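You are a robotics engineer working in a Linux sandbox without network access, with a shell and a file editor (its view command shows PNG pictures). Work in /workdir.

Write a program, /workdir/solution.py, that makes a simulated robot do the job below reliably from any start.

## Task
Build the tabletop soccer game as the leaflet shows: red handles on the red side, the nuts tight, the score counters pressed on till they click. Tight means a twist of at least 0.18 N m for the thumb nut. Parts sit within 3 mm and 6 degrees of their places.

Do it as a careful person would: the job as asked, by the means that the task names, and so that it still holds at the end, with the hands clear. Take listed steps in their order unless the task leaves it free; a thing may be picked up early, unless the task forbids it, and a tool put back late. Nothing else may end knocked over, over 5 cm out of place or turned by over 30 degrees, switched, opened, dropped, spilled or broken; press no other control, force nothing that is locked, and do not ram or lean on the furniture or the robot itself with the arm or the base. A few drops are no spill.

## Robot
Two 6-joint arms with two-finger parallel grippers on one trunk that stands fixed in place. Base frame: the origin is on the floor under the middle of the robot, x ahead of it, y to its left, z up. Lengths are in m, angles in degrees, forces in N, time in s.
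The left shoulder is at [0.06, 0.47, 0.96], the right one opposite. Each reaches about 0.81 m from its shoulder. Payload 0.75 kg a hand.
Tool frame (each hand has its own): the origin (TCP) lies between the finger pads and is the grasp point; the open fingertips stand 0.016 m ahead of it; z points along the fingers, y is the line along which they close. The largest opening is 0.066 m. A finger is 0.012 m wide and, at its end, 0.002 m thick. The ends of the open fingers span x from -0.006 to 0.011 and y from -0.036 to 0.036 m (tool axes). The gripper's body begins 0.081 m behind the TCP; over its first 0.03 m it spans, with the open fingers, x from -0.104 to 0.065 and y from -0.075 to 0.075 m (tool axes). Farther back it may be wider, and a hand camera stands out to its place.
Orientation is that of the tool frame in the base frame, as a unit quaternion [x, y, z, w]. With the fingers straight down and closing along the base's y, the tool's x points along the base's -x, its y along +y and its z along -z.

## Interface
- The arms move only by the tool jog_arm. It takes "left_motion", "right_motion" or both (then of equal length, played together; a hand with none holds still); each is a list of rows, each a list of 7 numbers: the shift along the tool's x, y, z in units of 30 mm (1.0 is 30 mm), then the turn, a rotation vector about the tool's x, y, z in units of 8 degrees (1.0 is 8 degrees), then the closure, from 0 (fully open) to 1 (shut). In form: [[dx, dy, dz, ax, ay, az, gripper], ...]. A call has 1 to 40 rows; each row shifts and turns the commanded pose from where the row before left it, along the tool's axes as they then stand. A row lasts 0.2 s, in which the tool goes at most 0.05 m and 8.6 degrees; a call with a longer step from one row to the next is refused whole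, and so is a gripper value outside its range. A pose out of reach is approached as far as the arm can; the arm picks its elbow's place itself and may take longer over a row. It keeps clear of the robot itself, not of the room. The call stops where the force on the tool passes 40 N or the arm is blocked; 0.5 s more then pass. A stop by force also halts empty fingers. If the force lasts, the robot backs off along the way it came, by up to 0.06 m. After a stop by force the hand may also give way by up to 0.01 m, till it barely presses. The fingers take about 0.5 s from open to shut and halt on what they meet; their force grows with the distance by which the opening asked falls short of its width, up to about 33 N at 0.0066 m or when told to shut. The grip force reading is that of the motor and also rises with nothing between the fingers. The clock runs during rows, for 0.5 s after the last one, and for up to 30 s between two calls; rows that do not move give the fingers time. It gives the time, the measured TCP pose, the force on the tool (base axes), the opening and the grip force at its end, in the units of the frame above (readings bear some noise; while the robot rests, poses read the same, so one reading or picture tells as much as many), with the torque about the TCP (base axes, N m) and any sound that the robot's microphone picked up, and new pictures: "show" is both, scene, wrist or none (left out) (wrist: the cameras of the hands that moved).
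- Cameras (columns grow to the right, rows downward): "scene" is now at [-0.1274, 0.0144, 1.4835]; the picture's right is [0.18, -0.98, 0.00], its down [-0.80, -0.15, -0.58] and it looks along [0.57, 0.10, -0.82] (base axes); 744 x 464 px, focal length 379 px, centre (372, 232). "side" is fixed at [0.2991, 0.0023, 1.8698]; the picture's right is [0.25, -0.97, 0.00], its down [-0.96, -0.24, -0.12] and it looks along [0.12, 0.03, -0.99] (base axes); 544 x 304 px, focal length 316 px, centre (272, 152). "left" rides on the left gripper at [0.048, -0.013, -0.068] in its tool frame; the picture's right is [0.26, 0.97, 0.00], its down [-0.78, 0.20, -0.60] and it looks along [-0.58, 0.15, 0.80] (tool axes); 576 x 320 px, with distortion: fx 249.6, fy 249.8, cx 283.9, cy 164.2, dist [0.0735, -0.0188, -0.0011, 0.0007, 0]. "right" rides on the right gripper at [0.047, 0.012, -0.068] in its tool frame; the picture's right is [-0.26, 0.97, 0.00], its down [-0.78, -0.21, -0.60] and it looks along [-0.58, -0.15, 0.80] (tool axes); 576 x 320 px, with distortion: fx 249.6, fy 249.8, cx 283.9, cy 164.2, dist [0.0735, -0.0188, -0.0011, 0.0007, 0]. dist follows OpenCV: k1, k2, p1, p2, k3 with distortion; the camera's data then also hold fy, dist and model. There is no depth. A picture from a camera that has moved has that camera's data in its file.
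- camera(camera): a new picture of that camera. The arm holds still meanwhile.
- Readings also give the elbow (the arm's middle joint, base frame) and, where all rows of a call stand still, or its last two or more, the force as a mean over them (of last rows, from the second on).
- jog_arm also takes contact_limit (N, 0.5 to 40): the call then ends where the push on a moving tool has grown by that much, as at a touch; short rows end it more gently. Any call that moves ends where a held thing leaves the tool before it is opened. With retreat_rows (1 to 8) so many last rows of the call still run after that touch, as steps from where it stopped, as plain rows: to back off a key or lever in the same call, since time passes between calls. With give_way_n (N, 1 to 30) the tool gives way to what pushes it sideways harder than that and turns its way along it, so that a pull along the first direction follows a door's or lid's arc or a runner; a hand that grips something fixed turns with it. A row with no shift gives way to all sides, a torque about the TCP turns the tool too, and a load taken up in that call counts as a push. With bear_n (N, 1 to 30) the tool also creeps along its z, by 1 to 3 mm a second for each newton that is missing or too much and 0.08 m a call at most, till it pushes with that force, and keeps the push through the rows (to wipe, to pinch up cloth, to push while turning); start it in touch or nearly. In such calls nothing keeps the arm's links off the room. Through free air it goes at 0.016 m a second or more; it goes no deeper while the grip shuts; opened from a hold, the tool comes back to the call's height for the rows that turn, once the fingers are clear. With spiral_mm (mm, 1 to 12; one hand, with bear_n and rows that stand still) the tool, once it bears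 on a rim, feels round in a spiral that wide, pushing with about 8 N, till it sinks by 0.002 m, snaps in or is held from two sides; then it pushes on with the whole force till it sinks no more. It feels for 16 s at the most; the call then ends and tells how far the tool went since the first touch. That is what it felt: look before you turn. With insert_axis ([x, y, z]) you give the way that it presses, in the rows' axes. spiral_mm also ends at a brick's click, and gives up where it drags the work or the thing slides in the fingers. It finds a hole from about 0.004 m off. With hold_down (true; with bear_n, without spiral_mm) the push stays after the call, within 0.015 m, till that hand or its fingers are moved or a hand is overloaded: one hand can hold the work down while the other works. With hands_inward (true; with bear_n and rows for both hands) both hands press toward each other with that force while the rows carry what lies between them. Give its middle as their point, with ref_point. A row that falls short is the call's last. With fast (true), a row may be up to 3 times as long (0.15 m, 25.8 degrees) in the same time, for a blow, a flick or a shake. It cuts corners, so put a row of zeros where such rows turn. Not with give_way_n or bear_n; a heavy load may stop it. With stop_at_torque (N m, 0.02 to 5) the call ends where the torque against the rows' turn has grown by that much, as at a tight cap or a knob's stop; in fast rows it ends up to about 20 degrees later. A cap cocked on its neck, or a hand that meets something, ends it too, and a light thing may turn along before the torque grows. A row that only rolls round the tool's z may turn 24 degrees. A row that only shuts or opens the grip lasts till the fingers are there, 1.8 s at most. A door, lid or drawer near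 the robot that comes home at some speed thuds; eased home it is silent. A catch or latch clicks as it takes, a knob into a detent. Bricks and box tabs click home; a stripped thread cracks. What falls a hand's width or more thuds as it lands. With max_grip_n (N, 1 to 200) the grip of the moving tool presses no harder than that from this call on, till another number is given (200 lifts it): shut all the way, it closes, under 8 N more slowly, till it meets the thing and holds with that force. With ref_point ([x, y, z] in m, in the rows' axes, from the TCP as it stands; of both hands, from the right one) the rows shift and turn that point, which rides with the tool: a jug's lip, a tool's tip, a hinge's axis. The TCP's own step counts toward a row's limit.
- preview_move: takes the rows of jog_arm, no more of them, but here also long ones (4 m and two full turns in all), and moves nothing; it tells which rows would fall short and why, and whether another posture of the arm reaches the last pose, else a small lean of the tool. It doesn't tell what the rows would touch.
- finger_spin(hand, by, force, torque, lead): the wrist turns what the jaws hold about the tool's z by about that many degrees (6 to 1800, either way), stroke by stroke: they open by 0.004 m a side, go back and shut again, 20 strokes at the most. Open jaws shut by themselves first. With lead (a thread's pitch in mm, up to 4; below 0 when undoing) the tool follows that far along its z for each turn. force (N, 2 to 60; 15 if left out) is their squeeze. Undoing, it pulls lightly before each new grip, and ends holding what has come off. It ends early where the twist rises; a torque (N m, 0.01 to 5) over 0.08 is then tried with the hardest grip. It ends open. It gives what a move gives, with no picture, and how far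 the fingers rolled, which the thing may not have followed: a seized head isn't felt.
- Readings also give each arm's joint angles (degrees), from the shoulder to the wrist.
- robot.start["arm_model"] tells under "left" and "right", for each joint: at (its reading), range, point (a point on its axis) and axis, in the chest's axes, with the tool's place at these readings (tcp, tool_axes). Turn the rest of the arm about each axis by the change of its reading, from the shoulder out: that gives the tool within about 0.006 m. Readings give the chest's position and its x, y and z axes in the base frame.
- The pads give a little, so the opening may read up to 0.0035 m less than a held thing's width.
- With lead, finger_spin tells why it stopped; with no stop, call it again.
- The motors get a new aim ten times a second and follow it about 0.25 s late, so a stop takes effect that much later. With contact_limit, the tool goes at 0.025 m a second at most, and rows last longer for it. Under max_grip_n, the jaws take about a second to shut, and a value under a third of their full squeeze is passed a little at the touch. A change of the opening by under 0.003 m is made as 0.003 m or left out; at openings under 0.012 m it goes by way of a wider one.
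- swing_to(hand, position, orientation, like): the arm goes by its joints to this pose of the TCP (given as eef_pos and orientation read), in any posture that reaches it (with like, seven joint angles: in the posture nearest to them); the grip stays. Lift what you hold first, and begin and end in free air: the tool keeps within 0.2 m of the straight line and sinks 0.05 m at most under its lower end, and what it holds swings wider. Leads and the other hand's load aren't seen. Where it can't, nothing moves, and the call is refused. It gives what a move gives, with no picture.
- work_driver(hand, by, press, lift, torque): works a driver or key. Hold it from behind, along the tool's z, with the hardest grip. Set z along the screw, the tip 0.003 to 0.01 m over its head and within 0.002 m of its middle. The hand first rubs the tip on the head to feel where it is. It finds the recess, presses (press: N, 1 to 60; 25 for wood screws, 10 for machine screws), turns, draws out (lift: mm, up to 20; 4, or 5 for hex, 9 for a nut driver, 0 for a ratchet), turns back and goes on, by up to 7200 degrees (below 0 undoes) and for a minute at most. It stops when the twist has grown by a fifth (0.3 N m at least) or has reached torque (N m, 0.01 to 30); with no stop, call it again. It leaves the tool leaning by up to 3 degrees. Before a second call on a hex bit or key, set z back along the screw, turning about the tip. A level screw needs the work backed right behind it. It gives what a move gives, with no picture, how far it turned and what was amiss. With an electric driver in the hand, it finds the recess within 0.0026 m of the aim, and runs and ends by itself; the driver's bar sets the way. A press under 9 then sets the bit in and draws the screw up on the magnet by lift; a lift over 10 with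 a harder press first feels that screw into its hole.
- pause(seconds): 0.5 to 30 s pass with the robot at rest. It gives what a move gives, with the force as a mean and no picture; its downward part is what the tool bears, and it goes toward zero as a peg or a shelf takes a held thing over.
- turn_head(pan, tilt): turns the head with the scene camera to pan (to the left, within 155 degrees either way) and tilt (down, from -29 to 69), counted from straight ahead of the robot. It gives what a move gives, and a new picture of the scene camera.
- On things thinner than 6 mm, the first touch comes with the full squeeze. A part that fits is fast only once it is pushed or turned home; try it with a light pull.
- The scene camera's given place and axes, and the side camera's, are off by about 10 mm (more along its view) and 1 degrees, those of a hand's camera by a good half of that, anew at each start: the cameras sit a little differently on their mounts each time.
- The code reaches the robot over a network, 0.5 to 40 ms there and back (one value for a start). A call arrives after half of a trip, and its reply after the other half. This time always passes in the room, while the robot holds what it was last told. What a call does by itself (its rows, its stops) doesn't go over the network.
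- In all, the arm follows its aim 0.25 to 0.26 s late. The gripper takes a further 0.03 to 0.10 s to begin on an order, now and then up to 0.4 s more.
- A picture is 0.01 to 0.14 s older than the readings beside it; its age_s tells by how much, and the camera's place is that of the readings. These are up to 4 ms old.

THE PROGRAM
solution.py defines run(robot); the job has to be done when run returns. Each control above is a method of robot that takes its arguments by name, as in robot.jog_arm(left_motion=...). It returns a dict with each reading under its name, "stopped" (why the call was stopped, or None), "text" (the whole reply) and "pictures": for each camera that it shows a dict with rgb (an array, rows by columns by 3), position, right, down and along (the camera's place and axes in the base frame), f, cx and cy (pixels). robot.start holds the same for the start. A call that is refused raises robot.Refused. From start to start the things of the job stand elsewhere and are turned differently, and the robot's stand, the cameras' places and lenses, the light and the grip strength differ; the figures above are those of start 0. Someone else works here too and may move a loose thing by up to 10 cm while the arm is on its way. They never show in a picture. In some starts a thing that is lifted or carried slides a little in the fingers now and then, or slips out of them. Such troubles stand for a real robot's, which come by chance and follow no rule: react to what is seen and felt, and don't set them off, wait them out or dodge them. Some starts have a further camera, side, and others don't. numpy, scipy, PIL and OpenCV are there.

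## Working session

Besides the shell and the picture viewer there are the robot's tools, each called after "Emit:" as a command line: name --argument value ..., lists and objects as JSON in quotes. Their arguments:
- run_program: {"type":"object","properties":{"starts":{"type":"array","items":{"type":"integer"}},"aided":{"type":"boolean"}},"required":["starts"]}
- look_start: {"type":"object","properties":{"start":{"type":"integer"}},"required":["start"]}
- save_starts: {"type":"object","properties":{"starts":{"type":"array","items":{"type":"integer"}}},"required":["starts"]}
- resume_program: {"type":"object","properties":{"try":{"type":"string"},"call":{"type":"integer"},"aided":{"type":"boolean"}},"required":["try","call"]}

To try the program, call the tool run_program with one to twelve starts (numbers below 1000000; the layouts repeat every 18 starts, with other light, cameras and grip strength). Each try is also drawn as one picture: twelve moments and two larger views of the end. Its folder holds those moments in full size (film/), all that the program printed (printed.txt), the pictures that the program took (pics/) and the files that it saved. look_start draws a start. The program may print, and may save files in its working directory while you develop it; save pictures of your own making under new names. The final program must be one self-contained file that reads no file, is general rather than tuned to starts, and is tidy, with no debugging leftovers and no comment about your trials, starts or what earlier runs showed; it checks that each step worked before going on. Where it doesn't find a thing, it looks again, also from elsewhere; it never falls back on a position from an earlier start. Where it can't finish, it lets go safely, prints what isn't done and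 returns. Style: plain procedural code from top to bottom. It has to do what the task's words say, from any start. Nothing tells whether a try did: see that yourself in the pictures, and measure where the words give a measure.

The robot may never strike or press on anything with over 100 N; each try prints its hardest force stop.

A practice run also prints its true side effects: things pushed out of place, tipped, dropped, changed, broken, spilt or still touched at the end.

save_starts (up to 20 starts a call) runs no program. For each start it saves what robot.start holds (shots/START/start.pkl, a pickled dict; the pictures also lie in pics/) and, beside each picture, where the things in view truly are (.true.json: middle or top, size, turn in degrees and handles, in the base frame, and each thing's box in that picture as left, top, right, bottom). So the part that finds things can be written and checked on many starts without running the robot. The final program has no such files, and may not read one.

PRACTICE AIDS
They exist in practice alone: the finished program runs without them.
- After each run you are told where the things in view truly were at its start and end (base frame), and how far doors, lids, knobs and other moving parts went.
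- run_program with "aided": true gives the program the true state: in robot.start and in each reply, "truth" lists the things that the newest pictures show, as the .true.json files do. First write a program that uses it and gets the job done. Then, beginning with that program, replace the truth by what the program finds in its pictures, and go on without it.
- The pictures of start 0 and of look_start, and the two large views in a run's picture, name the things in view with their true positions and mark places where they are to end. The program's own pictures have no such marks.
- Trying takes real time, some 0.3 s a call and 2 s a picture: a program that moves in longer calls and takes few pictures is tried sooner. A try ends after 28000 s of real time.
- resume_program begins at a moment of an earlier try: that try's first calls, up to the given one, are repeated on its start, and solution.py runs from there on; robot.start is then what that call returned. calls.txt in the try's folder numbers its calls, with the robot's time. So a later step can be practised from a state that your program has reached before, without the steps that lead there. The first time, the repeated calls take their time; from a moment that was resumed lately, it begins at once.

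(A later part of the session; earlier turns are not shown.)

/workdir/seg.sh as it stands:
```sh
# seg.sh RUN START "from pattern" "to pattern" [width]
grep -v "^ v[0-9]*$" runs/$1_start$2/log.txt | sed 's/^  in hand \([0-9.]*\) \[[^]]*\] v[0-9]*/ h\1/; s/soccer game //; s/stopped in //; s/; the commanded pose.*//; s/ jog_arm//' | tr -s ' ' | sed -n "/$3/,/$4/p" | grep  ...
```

```bash
cd /workdir && cat src/e_seeing.py; sed -n 95,206p src/d_parts.py
```

```text
# ---------------------------------------------------------------- finding things

TABLE_RIM = 12 * MM
LEAST_FIT = dict(box=0.4, tray=0.45, goal=0.52, rod=0.3, rail=0.45, counter=0.33, nut=0.43)  # in the head's camera
LEAST_SCORE = dict(box=1.05, tray=0.9, goal=1.2, rod=1.0, rail=1.2, counter=1.0, nut=1.36)   # in a hand's camera


def nearest_blur(pixels):
    return min((1, 2, 4, 8), key=lambda blur: abs(np.log(blur / pixels)))


def without_others(view, thing):
    """The view with blanks for the other loose things, and for whatever has the thing's colour on the fixed ones."""
    blank = np.zeros(view["hidden"].shape, np.uint8)
    for other in fixtures(thing) + loose(thing):
        for colour, corners in zip(other["model"]["colours"], other["model"]["corners"]):
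            if other["kind"] != "tray" or thing["kind"] == "tray":
                shade(view, blank, apply(inverse(view["T"]) @ other["T"], corners), int(colour == thing["colour"] or not is_fixture(other)))
    layers(view, 1)
    return dict(view, hidden=view["hidden"] | (blank > 0), layers={0: view["layers"][0]})


def guesses(view, thing, spots):
    """Rough poses at which the thing might rest with its anchor over one of the spots, best first."""
    eye, grain = inverse(view["T"]), thing["grain"] * MM
    hiding = [(other["model"], eye @ other["T"]) for other in fixtures(thing)]
    distance = np.median(apply(eye, spots)[:, 2])
    blur = nearest_blur(0.7 * grain * view["K"][0, 0] / distance)
    coloured = layers(view, blur)[thing["colour"]]
    if thing["kind"] == "tray":
        coloured = cv2.dilate(coloured, np.ones((6 * blur, 6 * blur)))
    found = []
    for rank, rest in enumerate(thing["rests"]):
        anchor = apply(rest, thing["anchor"])
        seeds = spots + UP * anchor[2]
        seeds = seeds[at_pixels(coloured, project(view, apply(eye, seeds))) > 64]
        seeds = seeds[in_sight(view, apply(eye, seeds + UP * 3 * MM), hiding if thing["kind"] != "tray" else ())]
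        radius = length(apply(rest, thing["corners"])[:, :2] - anchor[:2]).max()
        count = int(np.ceil(30 * DEG * radius / (1.5 * grain)))
        fine_turns = (np.arange(count) - (count - 1) / 2) * 30 / count
        regions = np.floor(seeds[:, :2] / (0.3 * distance)) @ [1, 1000]
        for region in np.unique(regions):
            group = seeds[regions == region]
            for yaw in range(0, 360, 30):
                about = turn("z", yaw) @ shift(*-anchor) @ rest
                pattern = template(view, thing["model"], eye @ pose(group.mean(0)) @ about, most=50)
                if pattern is not None:
                    poses = (pose(group)[:, None] @ turn("z", fine_turns) @ about).reshape(-1, 4, 4)
                    fit = rating(view, pattern, eye @ poses, blur)
                    found.append((fit.max(), poses[fit.argmax()], 0.03 * (rank > 0)))
    return [(T, handicap) for _, T, handicap in sorted(found, key=lambda item: item[2] - item[0])]


def find(view, thing, near=None, within=0.04):
    """Poses at which the thing fits the picture, anywhere on the table or near a point, each with its fit; the best first."""
    grain, eye = thing["grain"] * MM, inverse(view["T"])
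    spots = np.mgrid[STATE["front"]:STATE["front"] + 0.5:grain, STATE["right"] + 0.03:STATE["left"] - 0.03:grain, :1].reshape(3, -1).T
    spots[:, 2] = heights_of(fixtures(thing))[cells_of(spots)]
    if near is not None:
        spots = spots[length((spots - near)[:, :2]) < within]
    spots = spots[in_sight(view, apply(eye, spots + UP * 0.02), ())]
    if not len(spots):
        return []
    view = without_others(view, thing)
    tried, found = [], []
    for T, handicap in guesses(view, thing, spots):
        outline_points = apply(T, thing["corners"])
        if len(tried) < 8 and all(np.abs(outline_points - before).max() > 2.5 * grain for before in tried):
            tried.append(outline_points)
            spread = doubt(thing, T, 0.7 * thing["grain"])
            spread[2] *= min(1, 0.2 / (view["T"][2, 3] - TABLE))
            T, fit = search(view, thing["model"], T, spread, blockers(fixtures(thing)), tries=300)
            found.append((T, fit - handicap))
    found.sort(key=lambda item: -item[1])
    if thing["kind"] == "box" and found and found[0][1] > 0:
        T, fit = found[0]
        ends = [T, T @ turn("z", 180)]
        found = [(max(ends, key=lambda T: T[:3, 0] @ STATE["blue end"] if "blue end" in STATE else match(view, thing["model"], T, (), 1500)), fit)]
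    return found


def match(view, model, T, hiding, most=400):
    """How well the solid at T fits the picture."""
    eye = inverse(view["T"])
    pattern = template(view, model, eye @ T, [(m, eye @ B) for m, B in hiding], most)
    return 0.0 if pattern is None else float(rating(view, pattern, (eye @ T)[None], 1)[0])


def measure(view, thing, T, spread, hiding, widths=(0.6, 1, 1, 1, 1.5, 2, 3)):
    """The thing's pose near T by a close picture, and a score: the fit plus the share of its edges that are met."""
    model, random, results = thing["model"], np.random.default_rng(0), []
    for width in (0, *widths):
        wider = spread * max(width, 1)
        start = search(view, model, nudged(T, 0.6 * width * spread @ random.standard_normal(6)), wider, hiding)[0] if width else T
        found, met, _ = refine([view], model, start, wider, hiding, expected=T)
        score, surprise = match(view, model, found, hiding) + met, length(np.linalg.solve(spread, nudge_between(T, found)))
        results.append((score - 0.02 * surprise, found, score))
    return max(results, key=lambda result: result[0])[1:]


def least_score(thing):
    """What a close picture has to score. The bar sinks for a thing that keeps being missed."""
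    return LEAST_SCORE[thing["kind"]] - 0.04 * min(thing["misses"], 5)


def sample_points(thing, T):
    marks = thing["model"]["p"]
    return apply(T, marks[np.linspace(0, len(marks) - 1, 24).astype(int)])


def share_shown(view, thing, T):
    """The share of the thing at T that the picture shows from near enough."""
    eye = inverse(view["T"])
    points = apply(eye, sample_points(thing, T))
    hiding = [(other["model"], eye @ other["T"]) for other in others(thing) if thing["kind"] not in ("box", "tray")]
    return np.mean(in_sight(view, points, hiding) & (length(points) < 0.3 + length(thing["corners"] - thing["middle"]).max()))


def is_another(view, thing, T):
    """Whether what is seen at T is rather another part of the same kind."""
    for other in THINGS.values():
        if other is not thing and other["kind"] == thing["kind"] and other["colour"] == thing["colour"]:
            if other["checked"] and other["T"] is not None and length(middle_of(other) - middle_of(thing, T)) < 0.013:
                return True
            if thing["kind"] == "rod" and match(view, other["model"], T, ()) > match(view, thing["model"], T, ()) + 0.03:
                return True
    return False


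def recognise(view, thing, near, within):
    """Measures the thing where it was, or else searches the close picture round a point. Notes it if it is there; gives the score."""
    hiding, results = blockers(others(thing)), [(None, 0.0)]
    enough = 0.25 if is_fixture(thing) else 0.6

    def consider(T, mm, widths):
        spread = doubt(thing, T, mm)
        if thing["kind"] == "tray":
            T, spread = levelled(T), np.diag([mm, mm, 0.5, 0.2, 0.2, 0.3 * mm])
        T, score = measure(view, thing, T, spread, hiding, widths)
        if not is_another(view, thing, T):
            results.append((T, score * ramp(share_shown(view, thing, T), 0, enough)))

    if thing["T"] is not None:
        consider(thing["T"], 2 if thing["checked"] else 5, (1, 2))
    if results[-1][1] < least_score(thing) + (0.1 if thing["checked"] else 0.3 if thing["kind"] == "box" else 9):
        if thing["kind"] == "tray" and thing["T"] is not None:
            consider(thing["T"] @ turn("z", 180), 5, (1, 2))
        else:
            for T, _ in find(view, thing, near, within):
                consider(T, 2, (1,))
    T, score = max(results, key=lambda result: result[1])
    if score > least_score(thing):
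        if not thing["checked"] or length(middle_of(thing, T) - middle_of(thing)) > 0.005: print("    seen", thing["name"], round(score, 2), show(T), "" if thing["T"] is None else ((middle_of(thing, T) - middle_of(thing)) / MM).round())  # DEV
        place(thing, T)
        thing["checked"] = True
    return score


def forget(thing):
    if thing["T"] is not None: print("    forget", thing["name"], show(thing["T"]))  # DEV
    place(thing, None)
    thing["checked"] = False


def take_in(view, *but):
    """Brings what is known up to date with a close picture: things that it should show, and things that are missing."""
    centre = on_plane(view, [view["K"][0, 2], 100], TABLE)
    for thing in THINGS.values():
        if thing["fitted"] or any(thing is other for other in but):
            continue
        if thing["T"] is not None and share_shown(view, thing, thing["T"]) > (0.3 if is_fixture(thing) else 0.7):
            score = recognise(view, thing, apply(thing["T"], thing["anchor"]), 0.035)
            if score < least_score(thing) - 0.25:
                thing["checked"] = False
                if not is_fixture(thing):
                    forget(thing)
        if thing["T"] is None:
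            recognise(view, thing, centre, 0.18)


def find_table(view):
    """Notes the table's near and side edges, where the bright top gives way to the dark below."""
    spots = np.moveaxis(np.mgrid[0.1:0.7:2 * MM, -0.9:1.1:2 * MM, TABLE:TABLE + 1], 0, -1)[:, :, 0]
    grey = between_pixels(view["rgb"], project(view, apply(inverse(view["T"]), spots))).min(2)
    ahead = np.median(grey[:, 275:700], 1)
    front = np.argmax((ahead[10:] - ahead[:-10])[:190]) + 5
    across = np.median(grey[front + 10:front + 110], 0)
    rise = across[10:] - across[:-10]
    STATE.update(front=spots[front, 0, 0] + TABLE_RIM, right=spots[0, np.argmax(rise[:330]) + 5, 1],
                 left=spots[0, np.argmin(rise[700:]) + 705, 1])


def scene_view():
    """A new picture of the head's camera, which stays aimed at the table."""
    view = view_of(STATE["robot"].camera(camera="scene")["pictures"]["scene"])
    view["T"] = STATE.get("head camera", view["T"])
    view["white"] = white_of([view])
    return view


def correct_head_camera(view):
    """Corrects the given pose of the head's camera by the box, whose pose the hands' cameras have measured."""
    box = THINGS["box"]
    spread = np.diag([8, 8, 8, 0.8, 0.8, 0.8])
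    spread[:3, 3:] = np.cross(np.eye(3), box["T"][:3, 3] - view["T"][:3, 3]).T * 0.8 * DEG / MM
    seen, _ = (find(view, box, box["T"][:3, 3], 0.07) or [(box["T"], 0)])[0]
    seen, _ = search(view, box["model"], pose(seen[:3, 3], box["T"][:3, :3]), spread / 4)
    seen, _, _ = refine([view], box["model"], seen, spread, expected=box["T"])
    STATE["head camera"] = view["T"] = box["T"] @ inverse(seen) @ view["T"]


def survey(view, things):
    """Searches a picture of the whole table for these things."""
    for thing in things:
        forget(thing)
        for T, fit in find(view, thing)[:1]:
            if fit > LEAST_FIT[thing["kind"]]:
                place(thing, levelled(T) if is_fixture(thing) else T)
    """A thing shows `colour` at its point `anchor`, and is searched for on a grid of `grain` mm. T is its pose, once seen.
    It is `checked` once a hand's camera has seen it there, `fast` when tight or clicked home, and `fitted` when its step is done."""
    corners = np.vstack(model["corners"])
    THINGS[name] = dict(name=name, kind=kind, model=model, colour=COLOURS.index(colour), anchor=np.array(anchor) * MM, grain=grain,
                        rests=rests, corners=corners, middle=(corners.min(0) + corners.max(0)) / 2, T=None,
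                        checked=False, fast=False, fitted=False, misses=0)


def list_things():
    THINGS.clear()
    level = np.eye(4)
    add_thing("box", "box", box_solid(), "green", (0, 0, 10), 12, [level])
    add_thing("board", "tray", board_solid(), "tan", (0, 0, 8), 14, [level])
    add_thing("rack", "tray", rack_solid(), "tan", (0, -110, 8), 14, [level])
    for colour in ("red", "blue"):
        model = goal_solid(colour)
        add_thing(colour + " goal", "goal", model, colour, (19, 0, 61), 6,
                  resting(model, [level, turn("y", 90), turn("y", -90), turn("x", 86), turn("x", -86)]))
    for role, players in (("striker", (-30, 30)), ("keeper", (0,))):
        for colour in ("red", "blue"):
            model = rod_solid(colour, players)
            add_thing("%s %s rod" % (colour, role), "rod", model, colour, (0, -130, 0), 6,
                      [shift(z=50 * MM)] + resting(model, [turn("x", 14), turn("y", 90), turn("y", -90)]))
    for number in (1, 2):
        model = rail_solid()
        add_thing("rail %d" % number, "rail", model, "brown", (0, 0, 6), 6, resting(model, [level, turn("x", 90)]))
    for colour in ("red", "blue"):
        model = counter_solid(colour)
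        add_thing(colour + " counter", "counter", model, colour, (0, 0, 20), 4, resting(model, [level, turn("y", 90), turn("y", 180)]))
    for number in (1, 2, 3, 4):
        model = nut_solid()
        add_thing("nut %d" % number, "nut", model, "black", (0, 0, 9), 4, resting(model, [turn("y", a) for a in (0, 22, 42, 90, 180)]))


def middle_of(thing, T=None):
    return apply(thing["T"] if T is None else T, thing["middle"])


def levelled(T):
    return shift(*T[:2, 3], TABLE) @ turn("z", yaw_of(T))


def others(*but):
    """The things whose places on the table are known."""
    return [thing for thing in THINGS.values() if thing["T"] is not None and not any(thing is b for b in but)]


def is_fixture(thing):
    return thing["fitted"] or thing["kind"] in ("box", "tray")


def fixtures(*but):
    return [thing for thing in others(*but) if is_fixture(thing)]


def loose(*but):
    return [thing for thing in others(*but) if not is_fixture(thing)]


def place(thing, T):
    """Notes a new pose of the thing (None: it is lost). What is fitted to the box goes along with it."""
    thing["T"] = T
    if thing["kind"] == "box":
        if T is not None:
            STATE["blue end"] = T[:3, 0]
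        for part in THINGS.values():
            if part["fitted"]:
                part["T"] = None if T is None else T @ part["seat"]


def blockers(things):
    return [(thing["model"], thing["T"]) for thing in things]


def doubt(thing, T, mm):
    """A spread for the thing's pose (a matrix): shifts, and turns about its own axes, that move it by about `mm`."""
    radii = np.array([length(np.delete(thing["corners"] - thing["middle"], k, 1)).max() for k in range(3)])
    spread = np.eye(6) * mm
    most = dict(nut=(20, 20, 0.1), rail=(4, 20, 20)).get(thing["kind"], 20)
    spread[3:, 3:] = T[:3, :3] * np.minimum(mm * MM / radii / DEG, most)
    return spread


# ---------------------------------------------------------------- a map of heights over the table

CELL = 2 * MM
MAP_CORNER, MAP_SIZE = np.array([0.1, -0.8]), (400, 850)


def cells_of(points):
    index = np.rint((points[..., :2] - MAP_CORNER) / CELL).astype(int)
    return index[..., 0].clip(0, MAP_SIZE[0] - 1), index[..., 1].clip(0, MAP_SIZE[1] - 1)


def heights_of(things):
    heights = np.full(MAP_SIZE, TABLE, np.float32)
    for thing in things:
        if thing.get("mapped") is not thing["T"]:
            i, j = cells_of(apply(thing["T"], thing["corners"]))
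            patch = np.s_[i.min():i.max() + 1, j.min():j.max() + 1]
            spots = MAP_CORNER + CELL * np.moveaxis(np.mgrid[patch], 0, -1)
            above = np.r_[middle_of(thing)[:2], TABLE + 20]
            rays = np.c_[(spots.reshape(-1, 2) - above[:2]) / 20, -np.ones(spots[..., 0].size)]
            depth = np.concatenate([cast(thing["model"], shift(*-above) @ thing["T"], part)[0] for part in np.array_split(rays, len(rays) // 2000 + 1)])
            thing.update(mapped=thing["T"], patch=patch, top=(above[2] - depth).reshape(spots.shape[:2]))
        heights[thing["patch"]] = np.maximum(heights[thing["patch"]], thing["top"])
    return heights


def widened(heights, mm):
    size = 2 * round(mm * MM / CELL) + 1
    return cv2.dilate(heights, cv2.getStructuringElement(cv2.MORPH_ELLIPSE, (size, size)))
```

```bash
cd /workdir && sh seg.sh 038 3 "checkpoint cal" "checkpoint stock" 200 | head -70; sh seg.sh 038 3 "checkpoint blue_keeper" "checkpoint red_keeper" 200; sh seg.sh 038 3 "checkpoint rail_2" "zzz" 200
```

```text
== checkpoint cal call 40 clock 133.0 cpu 33
 seen red goal 1.55 (600.0 -253.4 744.4 yaw -90.5 tilt 2.3) [ 3. 1. -5.]
look red goal 1.55 (600.0 -253.4 744.4 yaw -90.5 tilt 2.3)
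 seen board 1.48 (486.8 -298.3 740.0 yaw 90.0 tilt 0.0) [-3. 2. -0.]
 seen blue goal 1.56 (448.6 -237.3 744.9 yaw -99.8 tilt 2.6) [ 4. 3. -5.]
look blue goal 1.56 (448.6 -237.3 744.9 yaw -99.8 tilt 2.6)
 forget red goal (600.0 -253.4 744.4 yaw -90.5 tilt 2.3)
 seen rail 1 1.57 (523.2 -414.0 754.9 yaw 9.8 tilt 0.8) [-4. 5. 7.]
 seen rail 2 1.48 (490.5 -349.9 752.0 yaw 180.0 tilt 5.7) [-2. 3. 3.]
 seen blue counter 1.32 (351.9 -264.2 755.4 yaw -149.5 tilt 89.3) [-1. 2. -2.]
 seen red keeper rod 1.27 (534.8 349.0 797.9 yaw -82.7 tilt 12.9) [-1. -2. -1.]
look red keeper rod 1.27 (534.8 349.0 797.9 yaw -82.7 tilt 12.9)
 seen rack 1.51 (514.9 374.5 740.7 yaw -83.0 tilt 0.0) [ 2. -1. 1.]
 seen red striker rod 1.14 (541.1 295.8 798.5 yaw -83.1 tilt 1.6) [ 1. 0. -0.]
 seen blue keeper rod 1.34 (527.2 403.8 799.1 yaw -82.9 tilt 10.5) [-4. -4. 2.]
look blue keeper rod 1.34 (527.2 403.8 799.1 yaw -82.9 tilt 10.5)
 seen box 1.5 (487.8 31.8 740.3 yaw -3.9 tilt 0.0) [ 0. -1. 0.]
 seen blue striker rod 1.38 (520.3 456.4 798.7 yaw -83.0 tilt 0.3) [-5. -5. 1.]
look blue striker rod 1.38 (520.3 456.4 798.7 yaw -83.0 tilt 0.3)
 seen nut 1 1.73 (430.5 -174.9 766.1 yaw 172.6 tilt 168.3) [ 2. -1. 3.]
look nut 1 1.73 (430.5 -174.9 766.1 yaw 172.6 tilt 168.3)
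 seen red goal 1.57 (603.1 -295.3 745.9 yaw 91.7 tilt 1.4) 
 seen nut 2 1.71 (580.0 -177.3 746.7 yaw 22.6 tilt 0.8) [ 4. -0. -2.]
 seen nut 3 1.62 (499.8 -166.4 744.8 yaw 82.4 tilt 43.8) [ 2. -1. 3.]
look nut 4 1.02 (780.8 -141.5 746.6 yaw -6.7 tilt 33.4)
look nut 4 0.99 (780.8 -141.5 746.6 yaw -6.7 tilt 33.4)
 forget nut 4 (780.8 -141.5 746.6 yaw -6.7 tilt 33.4)
 seen red counter 1.3 (377.8 -186.0 755.2 yaw 103.8 tilt 89.0) [-2. 2. -1.]
look red counter 1.3 (377.8 -186.0 755.2 yaw 103.8 tilt 89.0)
 forget blue goal (448.6 -237.3 744.9 yaw -99.8 tilt 2.6)
 seen blue goal 1.53 (438.7 -276.2 747.3 yaw 80.2 tilt 1.5) [ 1. 2. -1.]
look blue goal 1.53 (438.7 -276.2 747.3 yaw 80.2 tilt 1.5)
 forget red counter (377.8 -186.0 755.2 yaw 103.8 tilt 89.0)
look nut 4 0.99 (778.8 -138.9 746.2 yaw -7.5 tilt 41.3)
 forget nut 2 (577.8 -178.2 748.4 yaw 22.6 tilt 1.6)
look nut 4 1.1 (778.8 -138.9 746.2 yaw -7.5 tilt 41.3)
 forget red goal (599.5 -291.0 745.4 yaw 89.7 tilt 0.8)
 seen nut 2 1.41 (580.5 -178.2 752.7 yaw 172.1 tilt 9.0) 
 forget nut 4 (778.8 -138.9 746.2 yaw -7.5 tilt 41.3)
 seen red counter 1.2 (377.6 -185.9 754.2 yaw 110.8 tilt 88.1) 
 seen red goal 1.57 (595.8 -292.3 747.5 yaw 90.4 tilt 0.9) 
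 forget rail 1 (523.2 -414.0 754.9 yaw 9.8 tilt 0.8)
 seen board 0.96 (521.6 -299.0 740.2 yaw -95.9 tilt 0.1) [35. 1. 1.]
 forget blue counter (351.9 -264.5 754.3 yaw -112.6 tilt 91.0)
 seen board 1.34 (488.3 -297.8 740.3 yaw 89.7 tilt 0.1) [-33. 1. 0.]
 seen rail 1 1.55 (522.3 -417.6 744.9 yaw 10.2 tilt 3.3) 
 seen nut 4 1.67 (655.7 -320.5 748.1 yaw -7.5 tilt 37.3) 
look nut 4 1.52 (656.4 -321.2 747.4 yaw -7.5 tilt 36.5)
 seen blue counter 1.29 (352.0 -262.9 754.7 yaw -168.3 tilt 89.0) [-2. 4. -3.]
look blue counter 1.29 (352.0 -262.9 754.7 yaw -168.3 tilt 89.0)
== checkpoint stock call 114 clock 443.6 cpu 148
== checkpoint blue_keeper_rod call 385 clock 895.7 cpu 206
look red keeper rod 1.3 (534.0 349.5 798.1 yaw -82.9 tilt 12.1)
seating red keeper rod: across 509.8 above 2.8
plan red keeper rod left 1.3 0.0 23 20 w8 (386.5 -58.8 796.0 yaw 81.3 tilt 0.0) True
 hover 1.1 [ 0.5 -0.4 0.5 -1.5 0.3 0.1]
 down [ 0.9 0.1 -1.1 0.1 -0.1 -0.1] [-6.4, 1.7, -1.0]
 shut 0.0067 [-2.2, 0.9, -0.3]
 h1.14 box 1.62 [-0.6 0.3 -0.3 0.2 -0.4 0. ]
 h1.19 box 1.62 [ 0.2 -0.2 0. -0.1 0.1 -0.1]
 feel -6.8/13 -6.4/6 drift [-3.1 -1. ]
 h1.28 box 1.68 [-0.1 0.4 -0.2 -0.1 0.1 0. ]
 try [0. 0.] landed [ 0.5 6.4 -16.2] bias [-0. 0. -0.] [-1. 0.4 0. ]
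 h1.29 box 1.69 [-0. -0. -0. -0.1 0. -0. ]
 centre [-6.2 1.4 -1.8 -1. 0.3 0. ]
 h1.21 box 1.62 [-0.2 1.7 0.2 0. 0. -0. ]
 centre [-2.5 0.7 5.3 -0.4 -0.5 -0.1]
 TRUE 415 box [0.4 0.04 0.78] 81.0 0 moved 4
 TRUE 415 blue keeper rod [0.39 0.14 0.79] -99.0 11 moved 4
 TRUE 415 red goal [ 0.38 -0.1 0.79] 81.0 0 moved 4
 TRUE 415 blue goal [0.42 0.18 0.79] -99.0 0 moved 4
 h1.19 box 1.63 [ 0.4 1.8 0.1 0.1 -0. -0.1]
 centre [-4. 1.1 3.1 -0.3 -0. 0. ]
 h1.23 box 1.59 [-0.3 1. -0.2 -0. 0.1 0.1]
 centre [-3.9 1. 0.7 0. 0. -0. ]
 h1.2 box 1.7 [ 0. 1.2 -0.1 -0. 0.1 -0.1]
 centre [-4.1 1.2 -1.9 -0.3 0.1 -0. ]
 TRUE 421 box [0.4 0.04 0.78] 81.0 0 moved 4
 TRUE 421 red goal [ 0.38 -0.1 0.79] 81.0 0 moved 4
 TRUE 421 blue goal [0.42 0.18 0.79] -99.0 0 moved 4
 TRUE 423 red keeper rod [ 0.4 -0.06 0.79] 81.0 11 moved 420
 TRUE 424 red keeper rod [ 0.39 -0.05 0.79] 81.0 9 moved 8
 seen red keeper rod 1.16 (374.0 -47.8 792.1 yaw 80.8 tilt 8.4) [-11. 6. -3.]
look red keeper rod 1.16 (374.0 -47.8 792.1 yaw 80.8 tilt 8.4)
 seen box 1.42 (400.1 43.6 740.0 yaw 81.0 tilt 0.1) [-0. 2. 0.]
seating red keeper rod: across 11.5 above -5.5
plan adjust red keeper rod right 0.1 8 0 (385.2 -50.2 796.0 yaw 81.0 tilt 0.0)
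 hover 1.25 [ 0.4 -2.1 1.1 -1.9 0.4 0.4]
 down [-1.2 -1.8 -3.4 -0.4 0.3 -0.2] [0.5, -0.6, 0.0]
 shut 0.0065 [0.4, 0.6, 0.5]
 h1.14 box 1.7 [ 0.2 -3. 0.4 -0. -0. -0.1]
 centre [-12.7 2.9 -0. 9.1 -1.2 0.5]
 h1.12 box 1.65 [ 0. 0.3 0.1 0.1 -0.1 -0.2]
 centre [0.3 0.1 1.2 0.5 0.2 0.2]
 TRUE 444 red keeper rod [ 0.4 -0.06 0.79] 80.0 3 moved 5
look red keeper rod 1.34 (384.3 -53.9 795.5 yaw 80.6 tilt 0.8)
 seen box 1.53 (399.6 40.3 740.1 yaw 80.8 tilt 0.2) [-1. -1. -0.]
 forget nut 2 (579.5 -178.0 753.1 yaw 172.1 tilt 7.9)
 forget nut 3 (498.8 -166.3 745.0 yaw 97.5 tilt 45.9)
seating red keeper rod: across 0.5 above -0.4
== checkpoint red_keeper_rod call 448 clock 1043.3 cpu 239
== checkpoint rail_2 call 581 clock 1327.2 cpu 293
 seen rail 1 1.45 (521.0 -413.7 748.5 yaw 10.6 tilt 3.0) [-1. 4. 4.]
look rail 1 1.45 (521.0 -413.7 748.5 yaw 10.6 tilt 3.0)
seating rail 1: across 615.3 above -59.7
plan rail 1 right 2.0 0.0 15 15 w20 (321.0 53.1 808.0 yaw -99.0 tilt 0.0) True
 hover 1.29 [ 2.2 0.6 6.5 3.7 0.2 -0.1]
 down [ 0.3 0.5 0.6 -0. 0. -0.1] [1.0, 0.7, 0.5]
 shut 0.0192 [0.4, 0.1, 0.9]
 h1.47 box 1.46 [-1. 0.8 0. -0. 0.1 -0.1]
 h1.48 box 1.53 [ 0.1 0.1 0.3 -0. -0.1 0. ]
 feel 3.3/5 1.6/3 2.0/4 1.5/4 drift [0.3 1.7]
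 h1.51 box 1.46 [-0.2 -0.1 0.2 0. 0. -0. ]
 try [-0. -0.] landed [-1.3 1.1 -5.7] bias [ 0. -0. -0.] [-0.1 -0.1 -0.2]
 h1.58 box 1.5 [ 0.1 -0.4 0. -0.1 0. -0. ]
 feel -0.9/2 0.0/4 0.6/3 -0.3/2 -0.0/3 2.0/10 4.7/14 drift [0.6 0.5]
 home -0.3 [ 2.1 0.8 -3.1 -1.3 -0. -0.6]
 TRUE 620 top rail [0.32 0.05 0.81] -99.0 0 moved 161
look rail 1 1.56 (321.7 52.1 810.9 yaw -99.5 tilt 2.3)
 seen box 1.54 (400.8 40.3 739.3 yaw 80.8 tilt 0.4) [ 1. -1. -1.]
seating rail 1: across 2.2 above 8.5
plan rail 1 left 0.1 0.0 13 15 w20 (320.8 53.2 808.0 yaw 80.8 tilt 0.0) True
 hover 1.35 [-0.9 2.1 -4.1 -1.6 0.7 0.4]
 down [-0.6 -1.7 2.3 -0.2 0. -0.2] [1.5, -1.3, 0.0]
 shut 0.0192 [2.4, -2.6, -0.4]
 h1.44 box 1.45 [-0.6 -0.2 0. 0.4 -0.1 0.1]
 h1.39 box 1.41 [ 0.1 -0.1 0. -0.1 -0. -0. ]
 feel 1.8/4 0.9/2 -0.6/2 0.2/2 0.2/3 drift [0.7 0. ]
 h1.32 box 1.45 [-0.1 0.1 0. 0. 0. -0. ]
 try [-0. 0.] landed [ 0.2 -0.7 -6.8] bias [-0. -0. -0.] [0. 0.1 0.2]
 h1.32 box 1.47 [ 0.5 -0.1 0.1 -0. -0.1 0.1]
 feel -0.0/2 -0.7/4 -0.4/3 0.5/10 3.4/17 drift [ 0.5 -0.2]
 home 1.3 [-0.1 -0.1 1.5 -0. 0.5 -0.6]
look rail 1 1.56 (320.6 52.5 808.4 yaw 80.5 tilt 0.3)
 seen box 1.42 (400.6 40.7 740.7 yaw 80.8 tilt 0.3) [0. 1. 1.]
seating rail 1: across 1.8 above -0.7
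== checkpoint rail_1 call 661 clock 1472.8 cpu 310
look nut 1 1.62 (432.0 -174.3 749.6 yaw -112.2 tilt 3.2)
seating nut 1: across 84.6 above -71.9
plan nut 1 right 0.0 0.0 3 0 w27 (460.6 -95.7 820.0 yaw -69.2 tilt 0.0) True
 hover 1.59 [-1. -0.5 -1. -0.8 4.9 0. ]
 down [-1. 0.7 -0.7 0. 0.2 -0. ] [-1.5, -1.1, -0.6]
 shut 0.0259 [-3.4, -3.2, 0.6]
 h1.52 box 1.45 [-1.4 1. -0.2 0.3 0. 0.1]
 h1.52 box 1.52 [ 0.5 -0.2 -0.2 0. -0. -0.1]
 feel 1.6/2 -0.3/3 0.3/3 1.6/10 drift [-0.5 -0.5]
 h1.57 box 1.46 [-0.3 -0.3 -0.5 0. 0. -0.1]
 try [ 0.6 -3.5] landed [ 1.9 -3.5 0. ] bias [-1.2 -0.2 2.2] [-0.1 -0.7 0.1]
 feel 0.8/2 1.6/4 -0.2/6 0.9/10 drift [-0.6 0.7]
 h1.55 box 1.5 [-0.3 0.1 -0.2 -0.3 0. -0.2]
 try [0. 0.] landed [ 0.5 -1. -3.5] bias [-1.2 -0.2 2.2] [-1.9 -0.8 -0. ]
 TRUE 701 thumb nut [ 0.46 -0.1 0.83] -8.0 0 moved 112
```

```bash
cd /workdir && sh seg.sh 038 10 "checkpoint box" "checkpoint blue_goal" 200 | head -70; sh seg.sh 038 13 "checkpoint blue_goal" "checkpoint red_keeper" 200
```

```text
== checkpoint box call 126 clock 350.2 cpu 73
look blue goal 1.73 (498.4 -263.5 748.9 yaw -43.0 tilt 0.1)
seating blue goal: across 203.9 above -1.1
plan blue goal right 0.0 0.0 0 0 w38 (423.4 -104.5 750.0 yaw -89.9 tilt 0.0) True
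 TRUE 131 blue goal [ 0.55 -0.24 0.78] 138.0 0 moved 59
 hover 0.42 [ 2.5 0.2 1.5 -1.4 1.3 -4.5]
blue goal: it isn't where it was
 seen blue goal 1.31 (589.3 -231.2 785.8 yaw 136.9 tilt 92.3) [39. 32. 1.]
look blue goal 1.31 (589.3 -231.2 785.8 yaw 136.9 tilt 92.3)
 seen box 1.68 (422.9 20.3 738.8 yaw -89.9 tilt 0.2) [-0. -0. -1.]
look box 1.68 (422.9 20.3 738.8 yaw -89.9 tilt 0.2)
seating blue goal: across 225.0 above -58.3
plan blue goal right 1.5 0.0 42 50 w38 (423.0 -104.7 750.0 yaw -89.9 tilt 0.0) True
 hover 1.32 [-0.8 2.4 -8.8 -3.1 -0.6 0.2]
 down [-0.2 1.3 0.3 0. -0.1 -0.1] [-0.7, -0.5, 0.6]
 shut 0.0369 [-0.7, 0.3, 0.5]
 h0.98blue goal: it has slipped in the fingers
 h1.24 feel 0.7/2 1.7/2 1.4/3 1.0/4 2.0/5 3.3/5 drift [1.9 0.8]
 set down 3.3
 TRUE 171 blue goal [ 0.41 -0.06 0.79] 93.0 0 moved 223
 seen blue goal 1.72 (420.9 -39.3 750.2 yaw -87.1 tilt 1.1) [-2. 3. -7.]
look blue goal 1.72 (420.9 -39.3 750.2 yaw -87.1 tilt 1.1)
 seen box 1.61 (423.4 20.2 739.8 yaw -89.8 tilt 0.4) [ 0. -0. -0.]
seating blue goal: across 67.6 above 1.0
plan blue goal right 0.0 0.0 1 0 w38 (423.8 -104.8 750.0 yaw -89.8 tilt 0.0) True
 hover 1.43 [-1.8 0.4 -1.4 0.3 0.8 -0.4]
 down [-0.5 1.1 0.5 0. 0. -0. ] [2.9, 3.2, 0.2]
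 shut 0.0372 [5.5, 6.1, 2.4]
 h1.41 box 1.65 [-0.3 0.2 -0.9 -0.2 -0.2 -0.1]
 h1.41 box 1.67 [-0.5 0.1 0.3 0. 0.1 -0.1]
 feel 2.3/2 1.3/2 2.1/2 2.2/3 2.0/3 drift [-0. 0.5]
 h1.42 box 1.69 [ 0.1 -0.2 -0.1 -0.1 0. 0. ]
 try [-0. 0.] landed [-1.3 0.3 -5.4] bias [-0. -0. -0.] [ 0.3 -0.1 -0.1]
 feel 1.3/3 1.3/3 0.8/2 1.1/2 0.8/4 1.1/3 2.7/8 5.5/14 drift [ 1.1 -0.4]
 home 0.5 [ 1.5 0.8 0.5 0.2 -0.1 -0.1]
 TRUE 220 blue goal [ 0.42 -0.13 0.79] 90.0 0 moved 65
look blue goal 1.81 (423.1 -104.4 750.4 yaw -89.8 tilt 0.5)
 seen box 1.65 (422.6 20.7 739.9 yaw -89.9 tilt 0.3) [-0. 0. 1.]
seating blue goal: across 0.8 above 0.3
== checkpoint blue_goal call 224 clock 528.1 cpu 99
== checkpoint blue_goal call 180 clock 445.8 cpu 83
look red goal 1.73 (658.6 -196.8 749.6 yaw -145.4 tilt 0.4)
seating red goal: across 516.1 above 0.3
plan red goal right 3.8 0.2 20 20 w40 (393.5 34.8 750.0 yaw -90.9 tilt 0.0) False
 hover 1.74 [0.8 0.1 0.5 0.1 0.1 0.1]
 down [ 0.3 -0.4 2.6 -0.1 -0.2 -0.1] [0.4, -0.3, 0.1]
 TRUE 193 red goal [ 0.65 -0.21 0.78] 36.0 0 moved 4
 shut 0.0 [-8.5, -3.4, -1.0]
red goal: the fingers haven't closed on it
look red goal 1.66 (662.5 -198.4 749.8 yaw -144.7 tilt 0.2)
 seen box 1.57 (420.4 68.7 738.9 yaw -90.7 tilt 0.6) [-1. -1. -1.]
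look box 1.57 (420.4 68.7 738.9 yaw -90.7 tilt 0.6)
seating red goal: across 518.7 above -0.6
plan red goal right 4.4 0.6 30 30 w40 (393.3 61.0 750.0 yaw -90.7 tilt 0.0) False
 hover 1.6 [ 0.2 0.5 -0.3 1.2 -0.3 0.2]
 down [-0.3 -0.1 1.5 0. 0. 0.2] [-1.1, -0.8, -0.3]
 shut 0.0383 [-0.7, -0.7, -1.3]
 h1.64 feel -2.4/1 -1.2/2 0.1/4 1.4/4 2.9/5 drift [0.3 1.2]
 set down 4.3
 TRUE 230 red goal [0.39 0.04 0.79] 90.0 0 moved 354
look red goal 1.43 (394.1 61.1 749.3 yaw -90.5 tilt 0.1)
 seen box 1.69 (420.9 68.1 739.6 yaw -90.8 tilt 0.2) [ 1. -0. -0.]
seating red goal: across 204.4 above 0.4
plan red goal left 0.0 0.0 0 0 w38 (422.6 193.1 750.0 yaw 89.2 tilt 0.0) True
 hover 1.61 [-0.4 0.2 -0.7 0.5 -0.4 -0. ]
 down [-0.2 0.3 -1.6 0.1 -0.1 -0.1] [3.7, -3.6, 0.1]
 shut 0.037 [2.9, -4.2, 0.0]
 [245] ['row 6 (left hand): the held thing left the tool
red goal: the arm was stopped: row 6 (left hand): the held thing left the tool
 seen red goal 1.63 (395.5 63.2 749.7 yaw -91.7 tilt 0.5) [ 1. -3. -1.]
look red goal 1.63 (395.5 63.2 749.7 yaw -91.7 tilt 0.5)
 seen box 1.67 (420.6 68.0 738.9 yaw -90.6 tilt 0.7) [-1. -0. -1.]
seating red goal: across 201.5 above -0.8
plan red goal left 0.0 0.0 1 0 w38 (421.9 193.0 750.0 yaw 89.4 tilt 0.0) True
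 hover 1.62 [ 0.6 0.1 -1.2 0.2 -0.1 -0.3]
 down [-0.5 0.5 -0.2 0.2 0.1 0.2] [1.7, -2.9, 0.0]
 shut 0.037 [-0.8, 0.9, 0.1]
 h1.61 box 1.82 [-0.1 0.4 -1.4 0.1 -0. -0.3]
 h1.6 box 1.81 [ 0.6 -0.7 0.3 -0. -0. 0.1]
 feel -0.6/1 -1.9/1 -1.3/2 -2.1/1 -1.8/2 drift [-0.2 0.2]
 h1.56 box 1.77 [-0.4 0.3 -0.1 0.1 0. -0.1]
 try [ 0. -0.] landed [ 0. -0.3 -9.1] bias [ 0. 0. -0.] [0.4 0.4 0.1]
 feel 0.5/2 -1.0/3 0.2/2 -0.3/2 -0.4/2 -0.2/2 0.2/6 3.1/11 drift [-0. 0.5]
 home 1.1 [-0.2 0.6 1. 0.4 0.3 0.3]
 TRUE 298 red goal [0.42 0.21 0.79] -90.0 0 moved 172
look red goal 1.63 (422.0 193.3 751.0 yaw 89.7 tilt 0.7)
 seen box 1.61 (420.8 67.3 739.0 yaw -90.7 tilt 0.3) [ 0. -1. 0.]
seating red goal: across 1.5 above 1.9
== checkpoint red_goal call 302 clock 680.1 cpu 105
look red keeper rod 1.27 (519.6 395.5 798.2 yaw -90.1 tilt 11.4)
seating red keeper rod: across 255.1 above 3.2
plan red keeper rod left 0.2 0.0 11 0 w8 (420.9 161.4 796.0 yaw -90.8 tilt 0.0) True
 hover 1.17 [ 0.1 0.3 1.4 -1.8 0.8 0.1]
 down [-0.2 0. 1.2 0. -0.1 -0.3] [-1.4, -0.3, -0.7]
 shut 0.0067 [-1.0, -0.2, -0.5]
 [317] ['row 4 (left hand): the held thing left the tool
red keeper rod: the arm was stopped: row 4 (left hand): the held thing left the tool
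 TRUE 320 red keeper rod [0.5 0.4 0.79] -93.0 4 moved 6
 seen red keeper rod 1.31 (517.4 393.6 804.2 yaw -93.3 tilt 5.7) [ 0. -4. 12.]
look red keeper rod 1.31 (517.4 393.6 804.2 yaw -93.3 tilt 5.7)
 seen box 1.58 (421.6 68.6 738.6 yaw -90.7 tilt 0.8) [ 2. 2. -1.]
look box 1.58 (421.6 68.6 738.6 yaw -90.7 tilt 0.8)
seating red keeper rod: across 252.6 above 13.3
plan red keeper rod left 0.0 0.0 6 0 w8 (422.8 163.6 796.0 yaw -90.7 tilt 0.0) True
 hover 1.23 [ 0.6 -0.2 0.8 1. 0.5 0.1]
 down [ 0.8 0.7 0.6 0.2 -0. 0. ] [3.2, -0.4, -0.7]
 shut 0.0067 [4.1, -0.8, 0.8]
 h1.33 box 1.54 [-0.8 -0.3 -1.1 0.2 -0.1 -0.2]
 h1.28 box 1.59 [ 0.4 0.3 0. 0.1 -0.1 0.1]
 feel -0.6/0 -1.7/1 -0.4/2 -2.0/1 -1.3/1 -0.9/1 -0.5/1 drift [ 0. -0.3]
 h1.11 box 1.53 [-0. -0. 0.3 0.1 0. 0.1]
 try [0. 0.] landed [ 0.3 -0.3 -10.2] bias [-0. 0. -0.] [-0.3 0.9 0. ]
 h1.2 box 1.52 [-0.2 -0. -0. 0. 0.1 0. ]
 centre [-0.4 -0.1 3.7 -0.5 0.8 -0. ]
 h1.21 box 1.54 [-0. -0. -0.2 -0. -0.1 0. ]
 centre [ 0. -0.7 0.1 -0. 0.2 0.3]
 TRUE 358 red keeper rod [0.4 0.17 0.79] -90.0 7 moved 250
look red keeper rod 1.28 (421.8 162.2 796.1 yaw -90.8 tilt 7.9)
 seen box 1.55 (420.2 68.1 738.5 yaw -90.7 tilt 0.6) [-1. -1. -1.]
seating red keeper rod: across 0.6 above 0.8
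== checkpoint red_keeper_rod call 362 clock 805.8 cpu 123
```

```bash
cd /workdir && cat src/b_arms.py; cat vv.py; ls runs/038_start3 | head -30
```

```text
# ---------------------------------------------------------------- the arms

TABLE = 0.74
HANDS = ("left", "right")
SIDE = {"left": 1, "right": -1}
OPEN = 0.066
UPPER_ARM, FOREARM, WRIST_TO_TCP = np.hypot(0.06, 0.3), 0.3, 0.2
ELBOW_BEND = np.arctan2(0.06, 0.3) / DEG

STATE = {}  # the robot, its last reply and what is known about the table
ARMS = {}   # for each hand: the commanded pose, the grip, what it holds, and its calibration


def shoulder(hand):
    return np.array([0.06, 0.47 * SIDE[hand], 0.96])


def arm_pose(hand, q):
    """The tool's pose at the six moving joints' angles."""
    q = np.asarray(q, float)
    T = pose(shoulder(hand)) @ turn("z", q[..., 0]) @ turn("y", q[..., 1]) @ shift(0.06, 0, 0.3) @ turn("y", q[..., 2])
    return T @ shift(z=FOREARM) @ turn("z", q[..., 3]) @ turn("y", q[..., 4]) @ turn("z", q[..., 5]) @ shift(z=WRIST_TO_TCP)


def arm_joints(hand, T):
    """The joint angles for a pose of the tool; beyond reach, those of the stretched arm."""
    wrist = T[..., :3, 3] - WRIST_TO_TCP * T[..., :3, 2] - shoulder(hand)
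    d = np.clip(length(wrist), 0.1, UPPER_ARM + FOREARM - 1e-6)
    swing = np.arctan2(wrist[..., 1], wrist[..., 0]) / DEG
    slope = np.arccos(wrist[..., 2] / length(wrist))
    upper = (slope - np.arccos((UPPER_ARM ** 2 + d * d - FOREARM ** 2) / (2 * UPPER_ARM * d))) / DEG - ELBOW_BEND
    fore = (slope + np.arccos((FOREARM ** 2 + d * d - UPPER_ARM ** 2) / (2 * FOREARM * d))) / DEG
    M = inverse(turn("z", swing) @ turn("y", fore)) @ T
    return np.stack([swing, upper, fore - upper, np.arctan2(M[..., 1, 2], M[..., 0, 2]) / DEG,
                     np.arccos(M[..., 2, 2].clip(-1, 1)) / DEG, np.arctan2(M[..., 2, 1], -M[..., 2, 0]) / DEG], -1)


def strain(hand, T):
    """0 for a comfortable posture, more near the arm's limits, infinite beyond them."""
    q = joints_for(hand, T)
    margins = np.stack([(68.5 - q[..., 1]) / 18, (q[..., 2] - 24) / 30, (165 - q[..., 2]) / 15, (115 - np.abs(q[..., 3])) / 40,
                        (q[..., 4] - 14) / 16, (120 - q[..., 4]) / 12, (166 - np.abs(q[..., 5])) / 25], -1)
    return np.where(margins.min(-1) > 0, np.square(1 - margins.clip(0, 1)).sum(-1), np.inf)


def call(control, **arguments):
    """Works one of the robot's controls, and keeps its reply and what was heard. Mishaps raise RuntimeError."""
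    try:
        STATE["reply"] = getattr(STATE["robot"], control)(**arguments)
    except STATE["robot"].Refused as refusal:
        raise RuntimeError("%s was refused: %s" % (control, refusal))
    STATE["heard"] += "".join(line for line in STATE["reply"]["text"].splitlines() if line.startswith("heard"))
    return STATE["reply"]


def read_pose(hand):
    reply = STATE["reply"]
    return pose(reply[hand + "_eef_pos"], Rotation.from_quat(reply[hand + "_orientation"]).as_matrix())


def read_joints(hand):
    return arm_joints(hand, read_pose(hand))


def opening(hand):
    return STATE["reply"][hand + "_opening"]


def tool_pose(hand):
    """Where the tool truly is: the readings with the joints' calibrated offsets."""
    return arm_pose(hand, read_joints(hand) + ARMS[hand]["offsets"])


def joints_for(hand, T):
    """The readings at which the tool truly is at T."""
    return arm_joints(hand, T) - ARMS[hand]["offsets"]


def lags(hand, q):
    """Reading minus command of each joint (friction and weight) while its angle grows, and while it shrinks."""
    out = length(apply(arm_pose(hand, q), [0, 0, -0.1])[:2] - shoulder(hand)[:2])
    usual = [[-0.16, 0.2, -0.2, -0.3, -0.15, -0.2], [0.24, 0.2 + 4.4 * out, 0.95, 0.22, 0.4, 0.25]]
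    return usual + ARMS[hand]["trim"]


def commands_for(hand, path, rest):
    """Commands that lead each joint through its friction along the path; at rest they lie amid the dead band."""
    arm, commands = ARMS[hand], []
    for q in path:
        moving = np.abs(q - arm["planned"]) > 0.04
        arm["way"] = np.where(moving, np.sign(q - arm["planned"]), arm["way"])
        arm["planned"] = np.where(moving, q, arm["planned"])
        growing, shrinking = lags(hand, q)
        middle = arm["planned"] - (growing + shrinking) / 2
        commands.append(middle + arm["way"] * (shrinking - growing) / 2)
    if rest:
        commands += [commands[-1]] * 3 + [middle]
    return arm_pose(hand, commands)


def rows_between(A, B, count, closure):
    D = inverse(A) @ B
    steps = [np.eye(4)] + [pose(D[:3, 3] * k / count, rotation(turn_of(D) * DEG * k / count)) for k in range(1, count + 1)]
    steps = [inverse(a) @ b for a, b in zip(steps, steps[1:])]
    return [[*(S[:3, 3] / 0.03), *(turn_of(S) / 8), closure] for S in steps]


def lose_aim(hand):
    """After a control has moved the hand by itself, the command is only known to lie near the reading."""
    q = read_joints(hand)
    ARMS[hand].update(aim=arm_pose(hand, q - lags(hand, q).mean(0)), planned=q, way=np.zeros(6), lost=True)


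def command(aims, **options):
    """Plays commanded poses, equally many for each hand given."""
    rows = {hand: [] for hand in aims}
    for step in zip(*aims.values()):
        moves = [inverse(ARMS[hand]["aim"]) @ T for hand, T in zip(aims, step)]
        only_roll = all(length(D[:3, 3]) + length(D[:2, 2]) < 1e-9 for D in moves)
        count = int(max(max(length(D[:3, 3]) / 0.045, length(turn_of(D)) / (16 if only_roll else 8)) for D in moves)) + 1
        for hand, T in zip(aims, step):
            rows[hand] += rows_between(ARMS[hand]["aim"], T, count, ARMS[hand]["closure"])
            ARMS[hand]["aim"] = T
    for first in range(0, len(rows[hand]), 40):
        reply = call("jog_arm", **{hand + "_motion": rows[hand][first:first + 40] for hand in aims}, **options)
        if reply["stopped"] or "short by" in reply["text"]:
            print([l[:60] for l in reply["text"].splitlines() if "short" in l or l.startswith((hand + "_ft", hand + "_eef"))])  # DEV
            for hand in aims:
                lose_aim(hand)
            raise RuntimeError("the arm was stopped: %s" % (reply["stopped"] or "a row fell short"))


def follow(paths, rest=True, free=True, **options):
    """Leads the hands along paths of joint readings. Free moves teach how far the joints lag."""
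    before = {hand: read_joints(hand) for hand in paths}
    for hand in paths:
        if rest:
            ARMS[hand]["planned"] = before[hand]
    command({hand: commands_for(hand, path, rest) for hand, path in paths.items()}, **options)
    for hand, path in paths.items():
        arm = ARMS[hand]
        if free:
            miss = (read_joints(hand) - arm["planned"]).clip(-0.7, 0.7) * (np.abs(arm["planned"] - before[hand]) > 0.04)
            arm["trim"] = (arm["trim"] + miss * np.where(arm["way"] == [[1], [-1]], 0.7, 0.2)).clip(-2.5, 2.5)
        if rest:
            arm["way"] = np.zeros(6)


def eased(count):
    """Shares of a way that begin and end slowly."""
    u = np.arange(1, count + 1) / count
    return (u + u * u * (3 - 2 * u)) / 2


def line(A, B, step=12 * MM):
    """Poses along the straight way from A to B."""
    x = nudge_between(A, B)
    return nudged(A, eased(int(max(length(x[:3]) * MM / step, length(x[3:]) / 4)) + 1)[:, None] * x)


def raised(T, height):
    return shift(z=height) @ T


def glide(hand, T, step=12 * MM, free=True):
    follow({hand: joints_for(hand, line(tool_pose(hand), T, step))}, free=free)


def settle(hand, T, within=0.7):
    """Brings the tool to T in free air, to within so many mm if it can."""
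    for _ in range(4):
        glide(hand, T)
        miss = nudge_between(tool_pose(hand), T)
        if length(miss[:3]) < within and length(miss[3:]) < 0.4 * within:
            break


def feel(hand, z, give=2.5, step=1.5, first=0):
    """Lowers the tool to the height z in short steps, until it stays behind by about `give` mm (2 to 3 N each). Gives the mm left."""
    start, least = tool_pose(hand), np.inf
    ARMS[hand]["planned"] = read_joints(hand)
    trace = []  # DEV
    way = (start[2, 3] - z) / MM
    for down in np.linspace(min(max(first, step), way), way, int(max(way - max(first, step), 0) / step + 1.9)):
        follow({hand: [joints_for(hand, raised(start, -down * MM))]}, rest=False, free=False)
        behind, push = (tool_pose(hand) - start)[2, 3] / MM + down, STATE["reply"][hand + "_ft_force"][2]
        trace.append("%.1f/%.0f" % (behind, push))  # DEV
        least = min(least, push, 3)
        if behind + np.clip((push - least) / 3, 0, 2.5) > give + 1.5:
            break
    print("    feel", *trace[-8:], "drift", nudge_between(start, tool_pose(hand))[:2].round(1))  # DEV
    return (tool_pose(hand)[2, 3] - z) / MM


def relax(hand):
    """Takes the push off the tool where it stands."""
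    ARMS[hand].update(planned=read_joints(hand), way=np.zeros(6))
    follow({hand: [read_joints(hand)]}, rest=False, free=False)


def set_opening(hand, width, force=200):
    ARMS[hand]["closure"] = float(np.clip(1 - width / OPEN, 0, 1))
    command({hand: [ARMS[hand]["aim"]] * 4}, max_grip_n=force)


def regain_aim(hand):
    """Tells the arm to be where it is, so that its command is known again."""
    for _ in range(3):
        if ARMS[hand]["lost"]:
            lose_aim(hand)
            T = ARMS[hand]["aim"]
            reply = call("swing_to", hand=hand, position=list(T[:3, 3]), orientation=list(Rotation.from_matrix(T[:3, :3]).as_quat()),
                         like=list(STATE["reply"][hand + "_joint angles"]))
            ARMS[hand]["lost"] = bool(reply["stopped"])


def sweep(hand, A, B, fineness=1):
    """Joint angles along the way by the joints from tool pose A to B."""
    a, b = arm_joints(hand, A), arm_joints(hand, B)
    way = length(np.diff(arm_pose(hand, np.linspace(a, b, 9))[:, :3, 3], axis=0)).sum()
    return a + eased(int(fineness * max(way / 0.03, np.abs(b - a).max() / 6)) + 1)[:, None] * (b - a)


def pointing(heading, tilt, roll=0.0):
    """The tool's turn with the fingers leaning by `tilt` toward `heading`, then rolled about their own axis."""
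    return turn("z", heading) @ turn("y", 180 - np.asarray(tilt)) @ turn("z", roll)


def wake(robot):
    STATE.clear()
    STATE.update(robot=robot, reply=robot.start, heard="", front=0.4, letdowns=[])
    for hand in HANDS:
        lens = view_of(robot.start["pictures"][hand])
        mount = inverse(read_pose(hand)) @ lens["T"]
        ARMS[hand] = {"offsets": np.zeros(6), "trim": np.zeros((2, 6)), "given mount": mount, "mount": mount,
                      "lens": dict(K=lens["K"], hidden=lens["hidden"]), "closure": 0.0, "holds": None}
        lose_aim(hand)
        regain_aim(hand)
from dev import *
list_things()
fs=[f for a in sys.argv[2:] for f in sorted(glob.glob('runs/%s*/view_%s*.pkl'%(sys.argv[1],a if not a.isdigit() else '%03d'%int(a))))]
ims=[]
for f in fs:
    v,items,st=load(f)
    its=[(THINGS[n]['model'],T) for n,T in items]
    im=draw(v,its,2,gamma=.75,blockers=its+[(THINGS[n]['model'],t['T']) for n,t in st.items() if t['fitted'] and t['T'] is not None and n not in dict(items)]); im=fitto(im,int(os.environ.get('W',640)),1000)
    cv2.putText(im,os.path.basename(f)[5:-4],(5,18),0,.6,(0,255,0),2); ims.append(im)
grid(ims,'v/v.png',min(len(ims),int(os.environ.get('C',2))))
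calls.txt
ck.txt
ck_blue_goal.pkl
ck_blue_keeper_rod.pkl
ck_blue_striker_rod.pkl
ck_box.pkl
ck_cal.pkl
ck_rail_1.pkl
ck_rail_2.pkl
ck_red_goal.pkl
ck_red_keeper_rod.pkl
ck_red_striker_rod.pkl
ck_stock.pkl
film
film.png
log.txt
pics
printed.txt
solution.py
view_001_look_red_goal.pkl
view_002_look_blue_goal.pkl
view_003_look_red_keeper_rod.pkl
view_004_look_blue_keeper_rod.pkl
view_005_look_blue_striker_rod.pkl
view_006_look_nut_1.pkl
view_007_look_nut_4.pkl
view_008_look_nut_4.pkl
view_009_look_red_counter.pkl
view_010_look_blue_goal.pkl
view_011_look_nut_4.pkl
```

```bash
cd /workdir && W=800 python vv.py 038_start3 1 2 6 9 10 11
```

```text
(no output)
```

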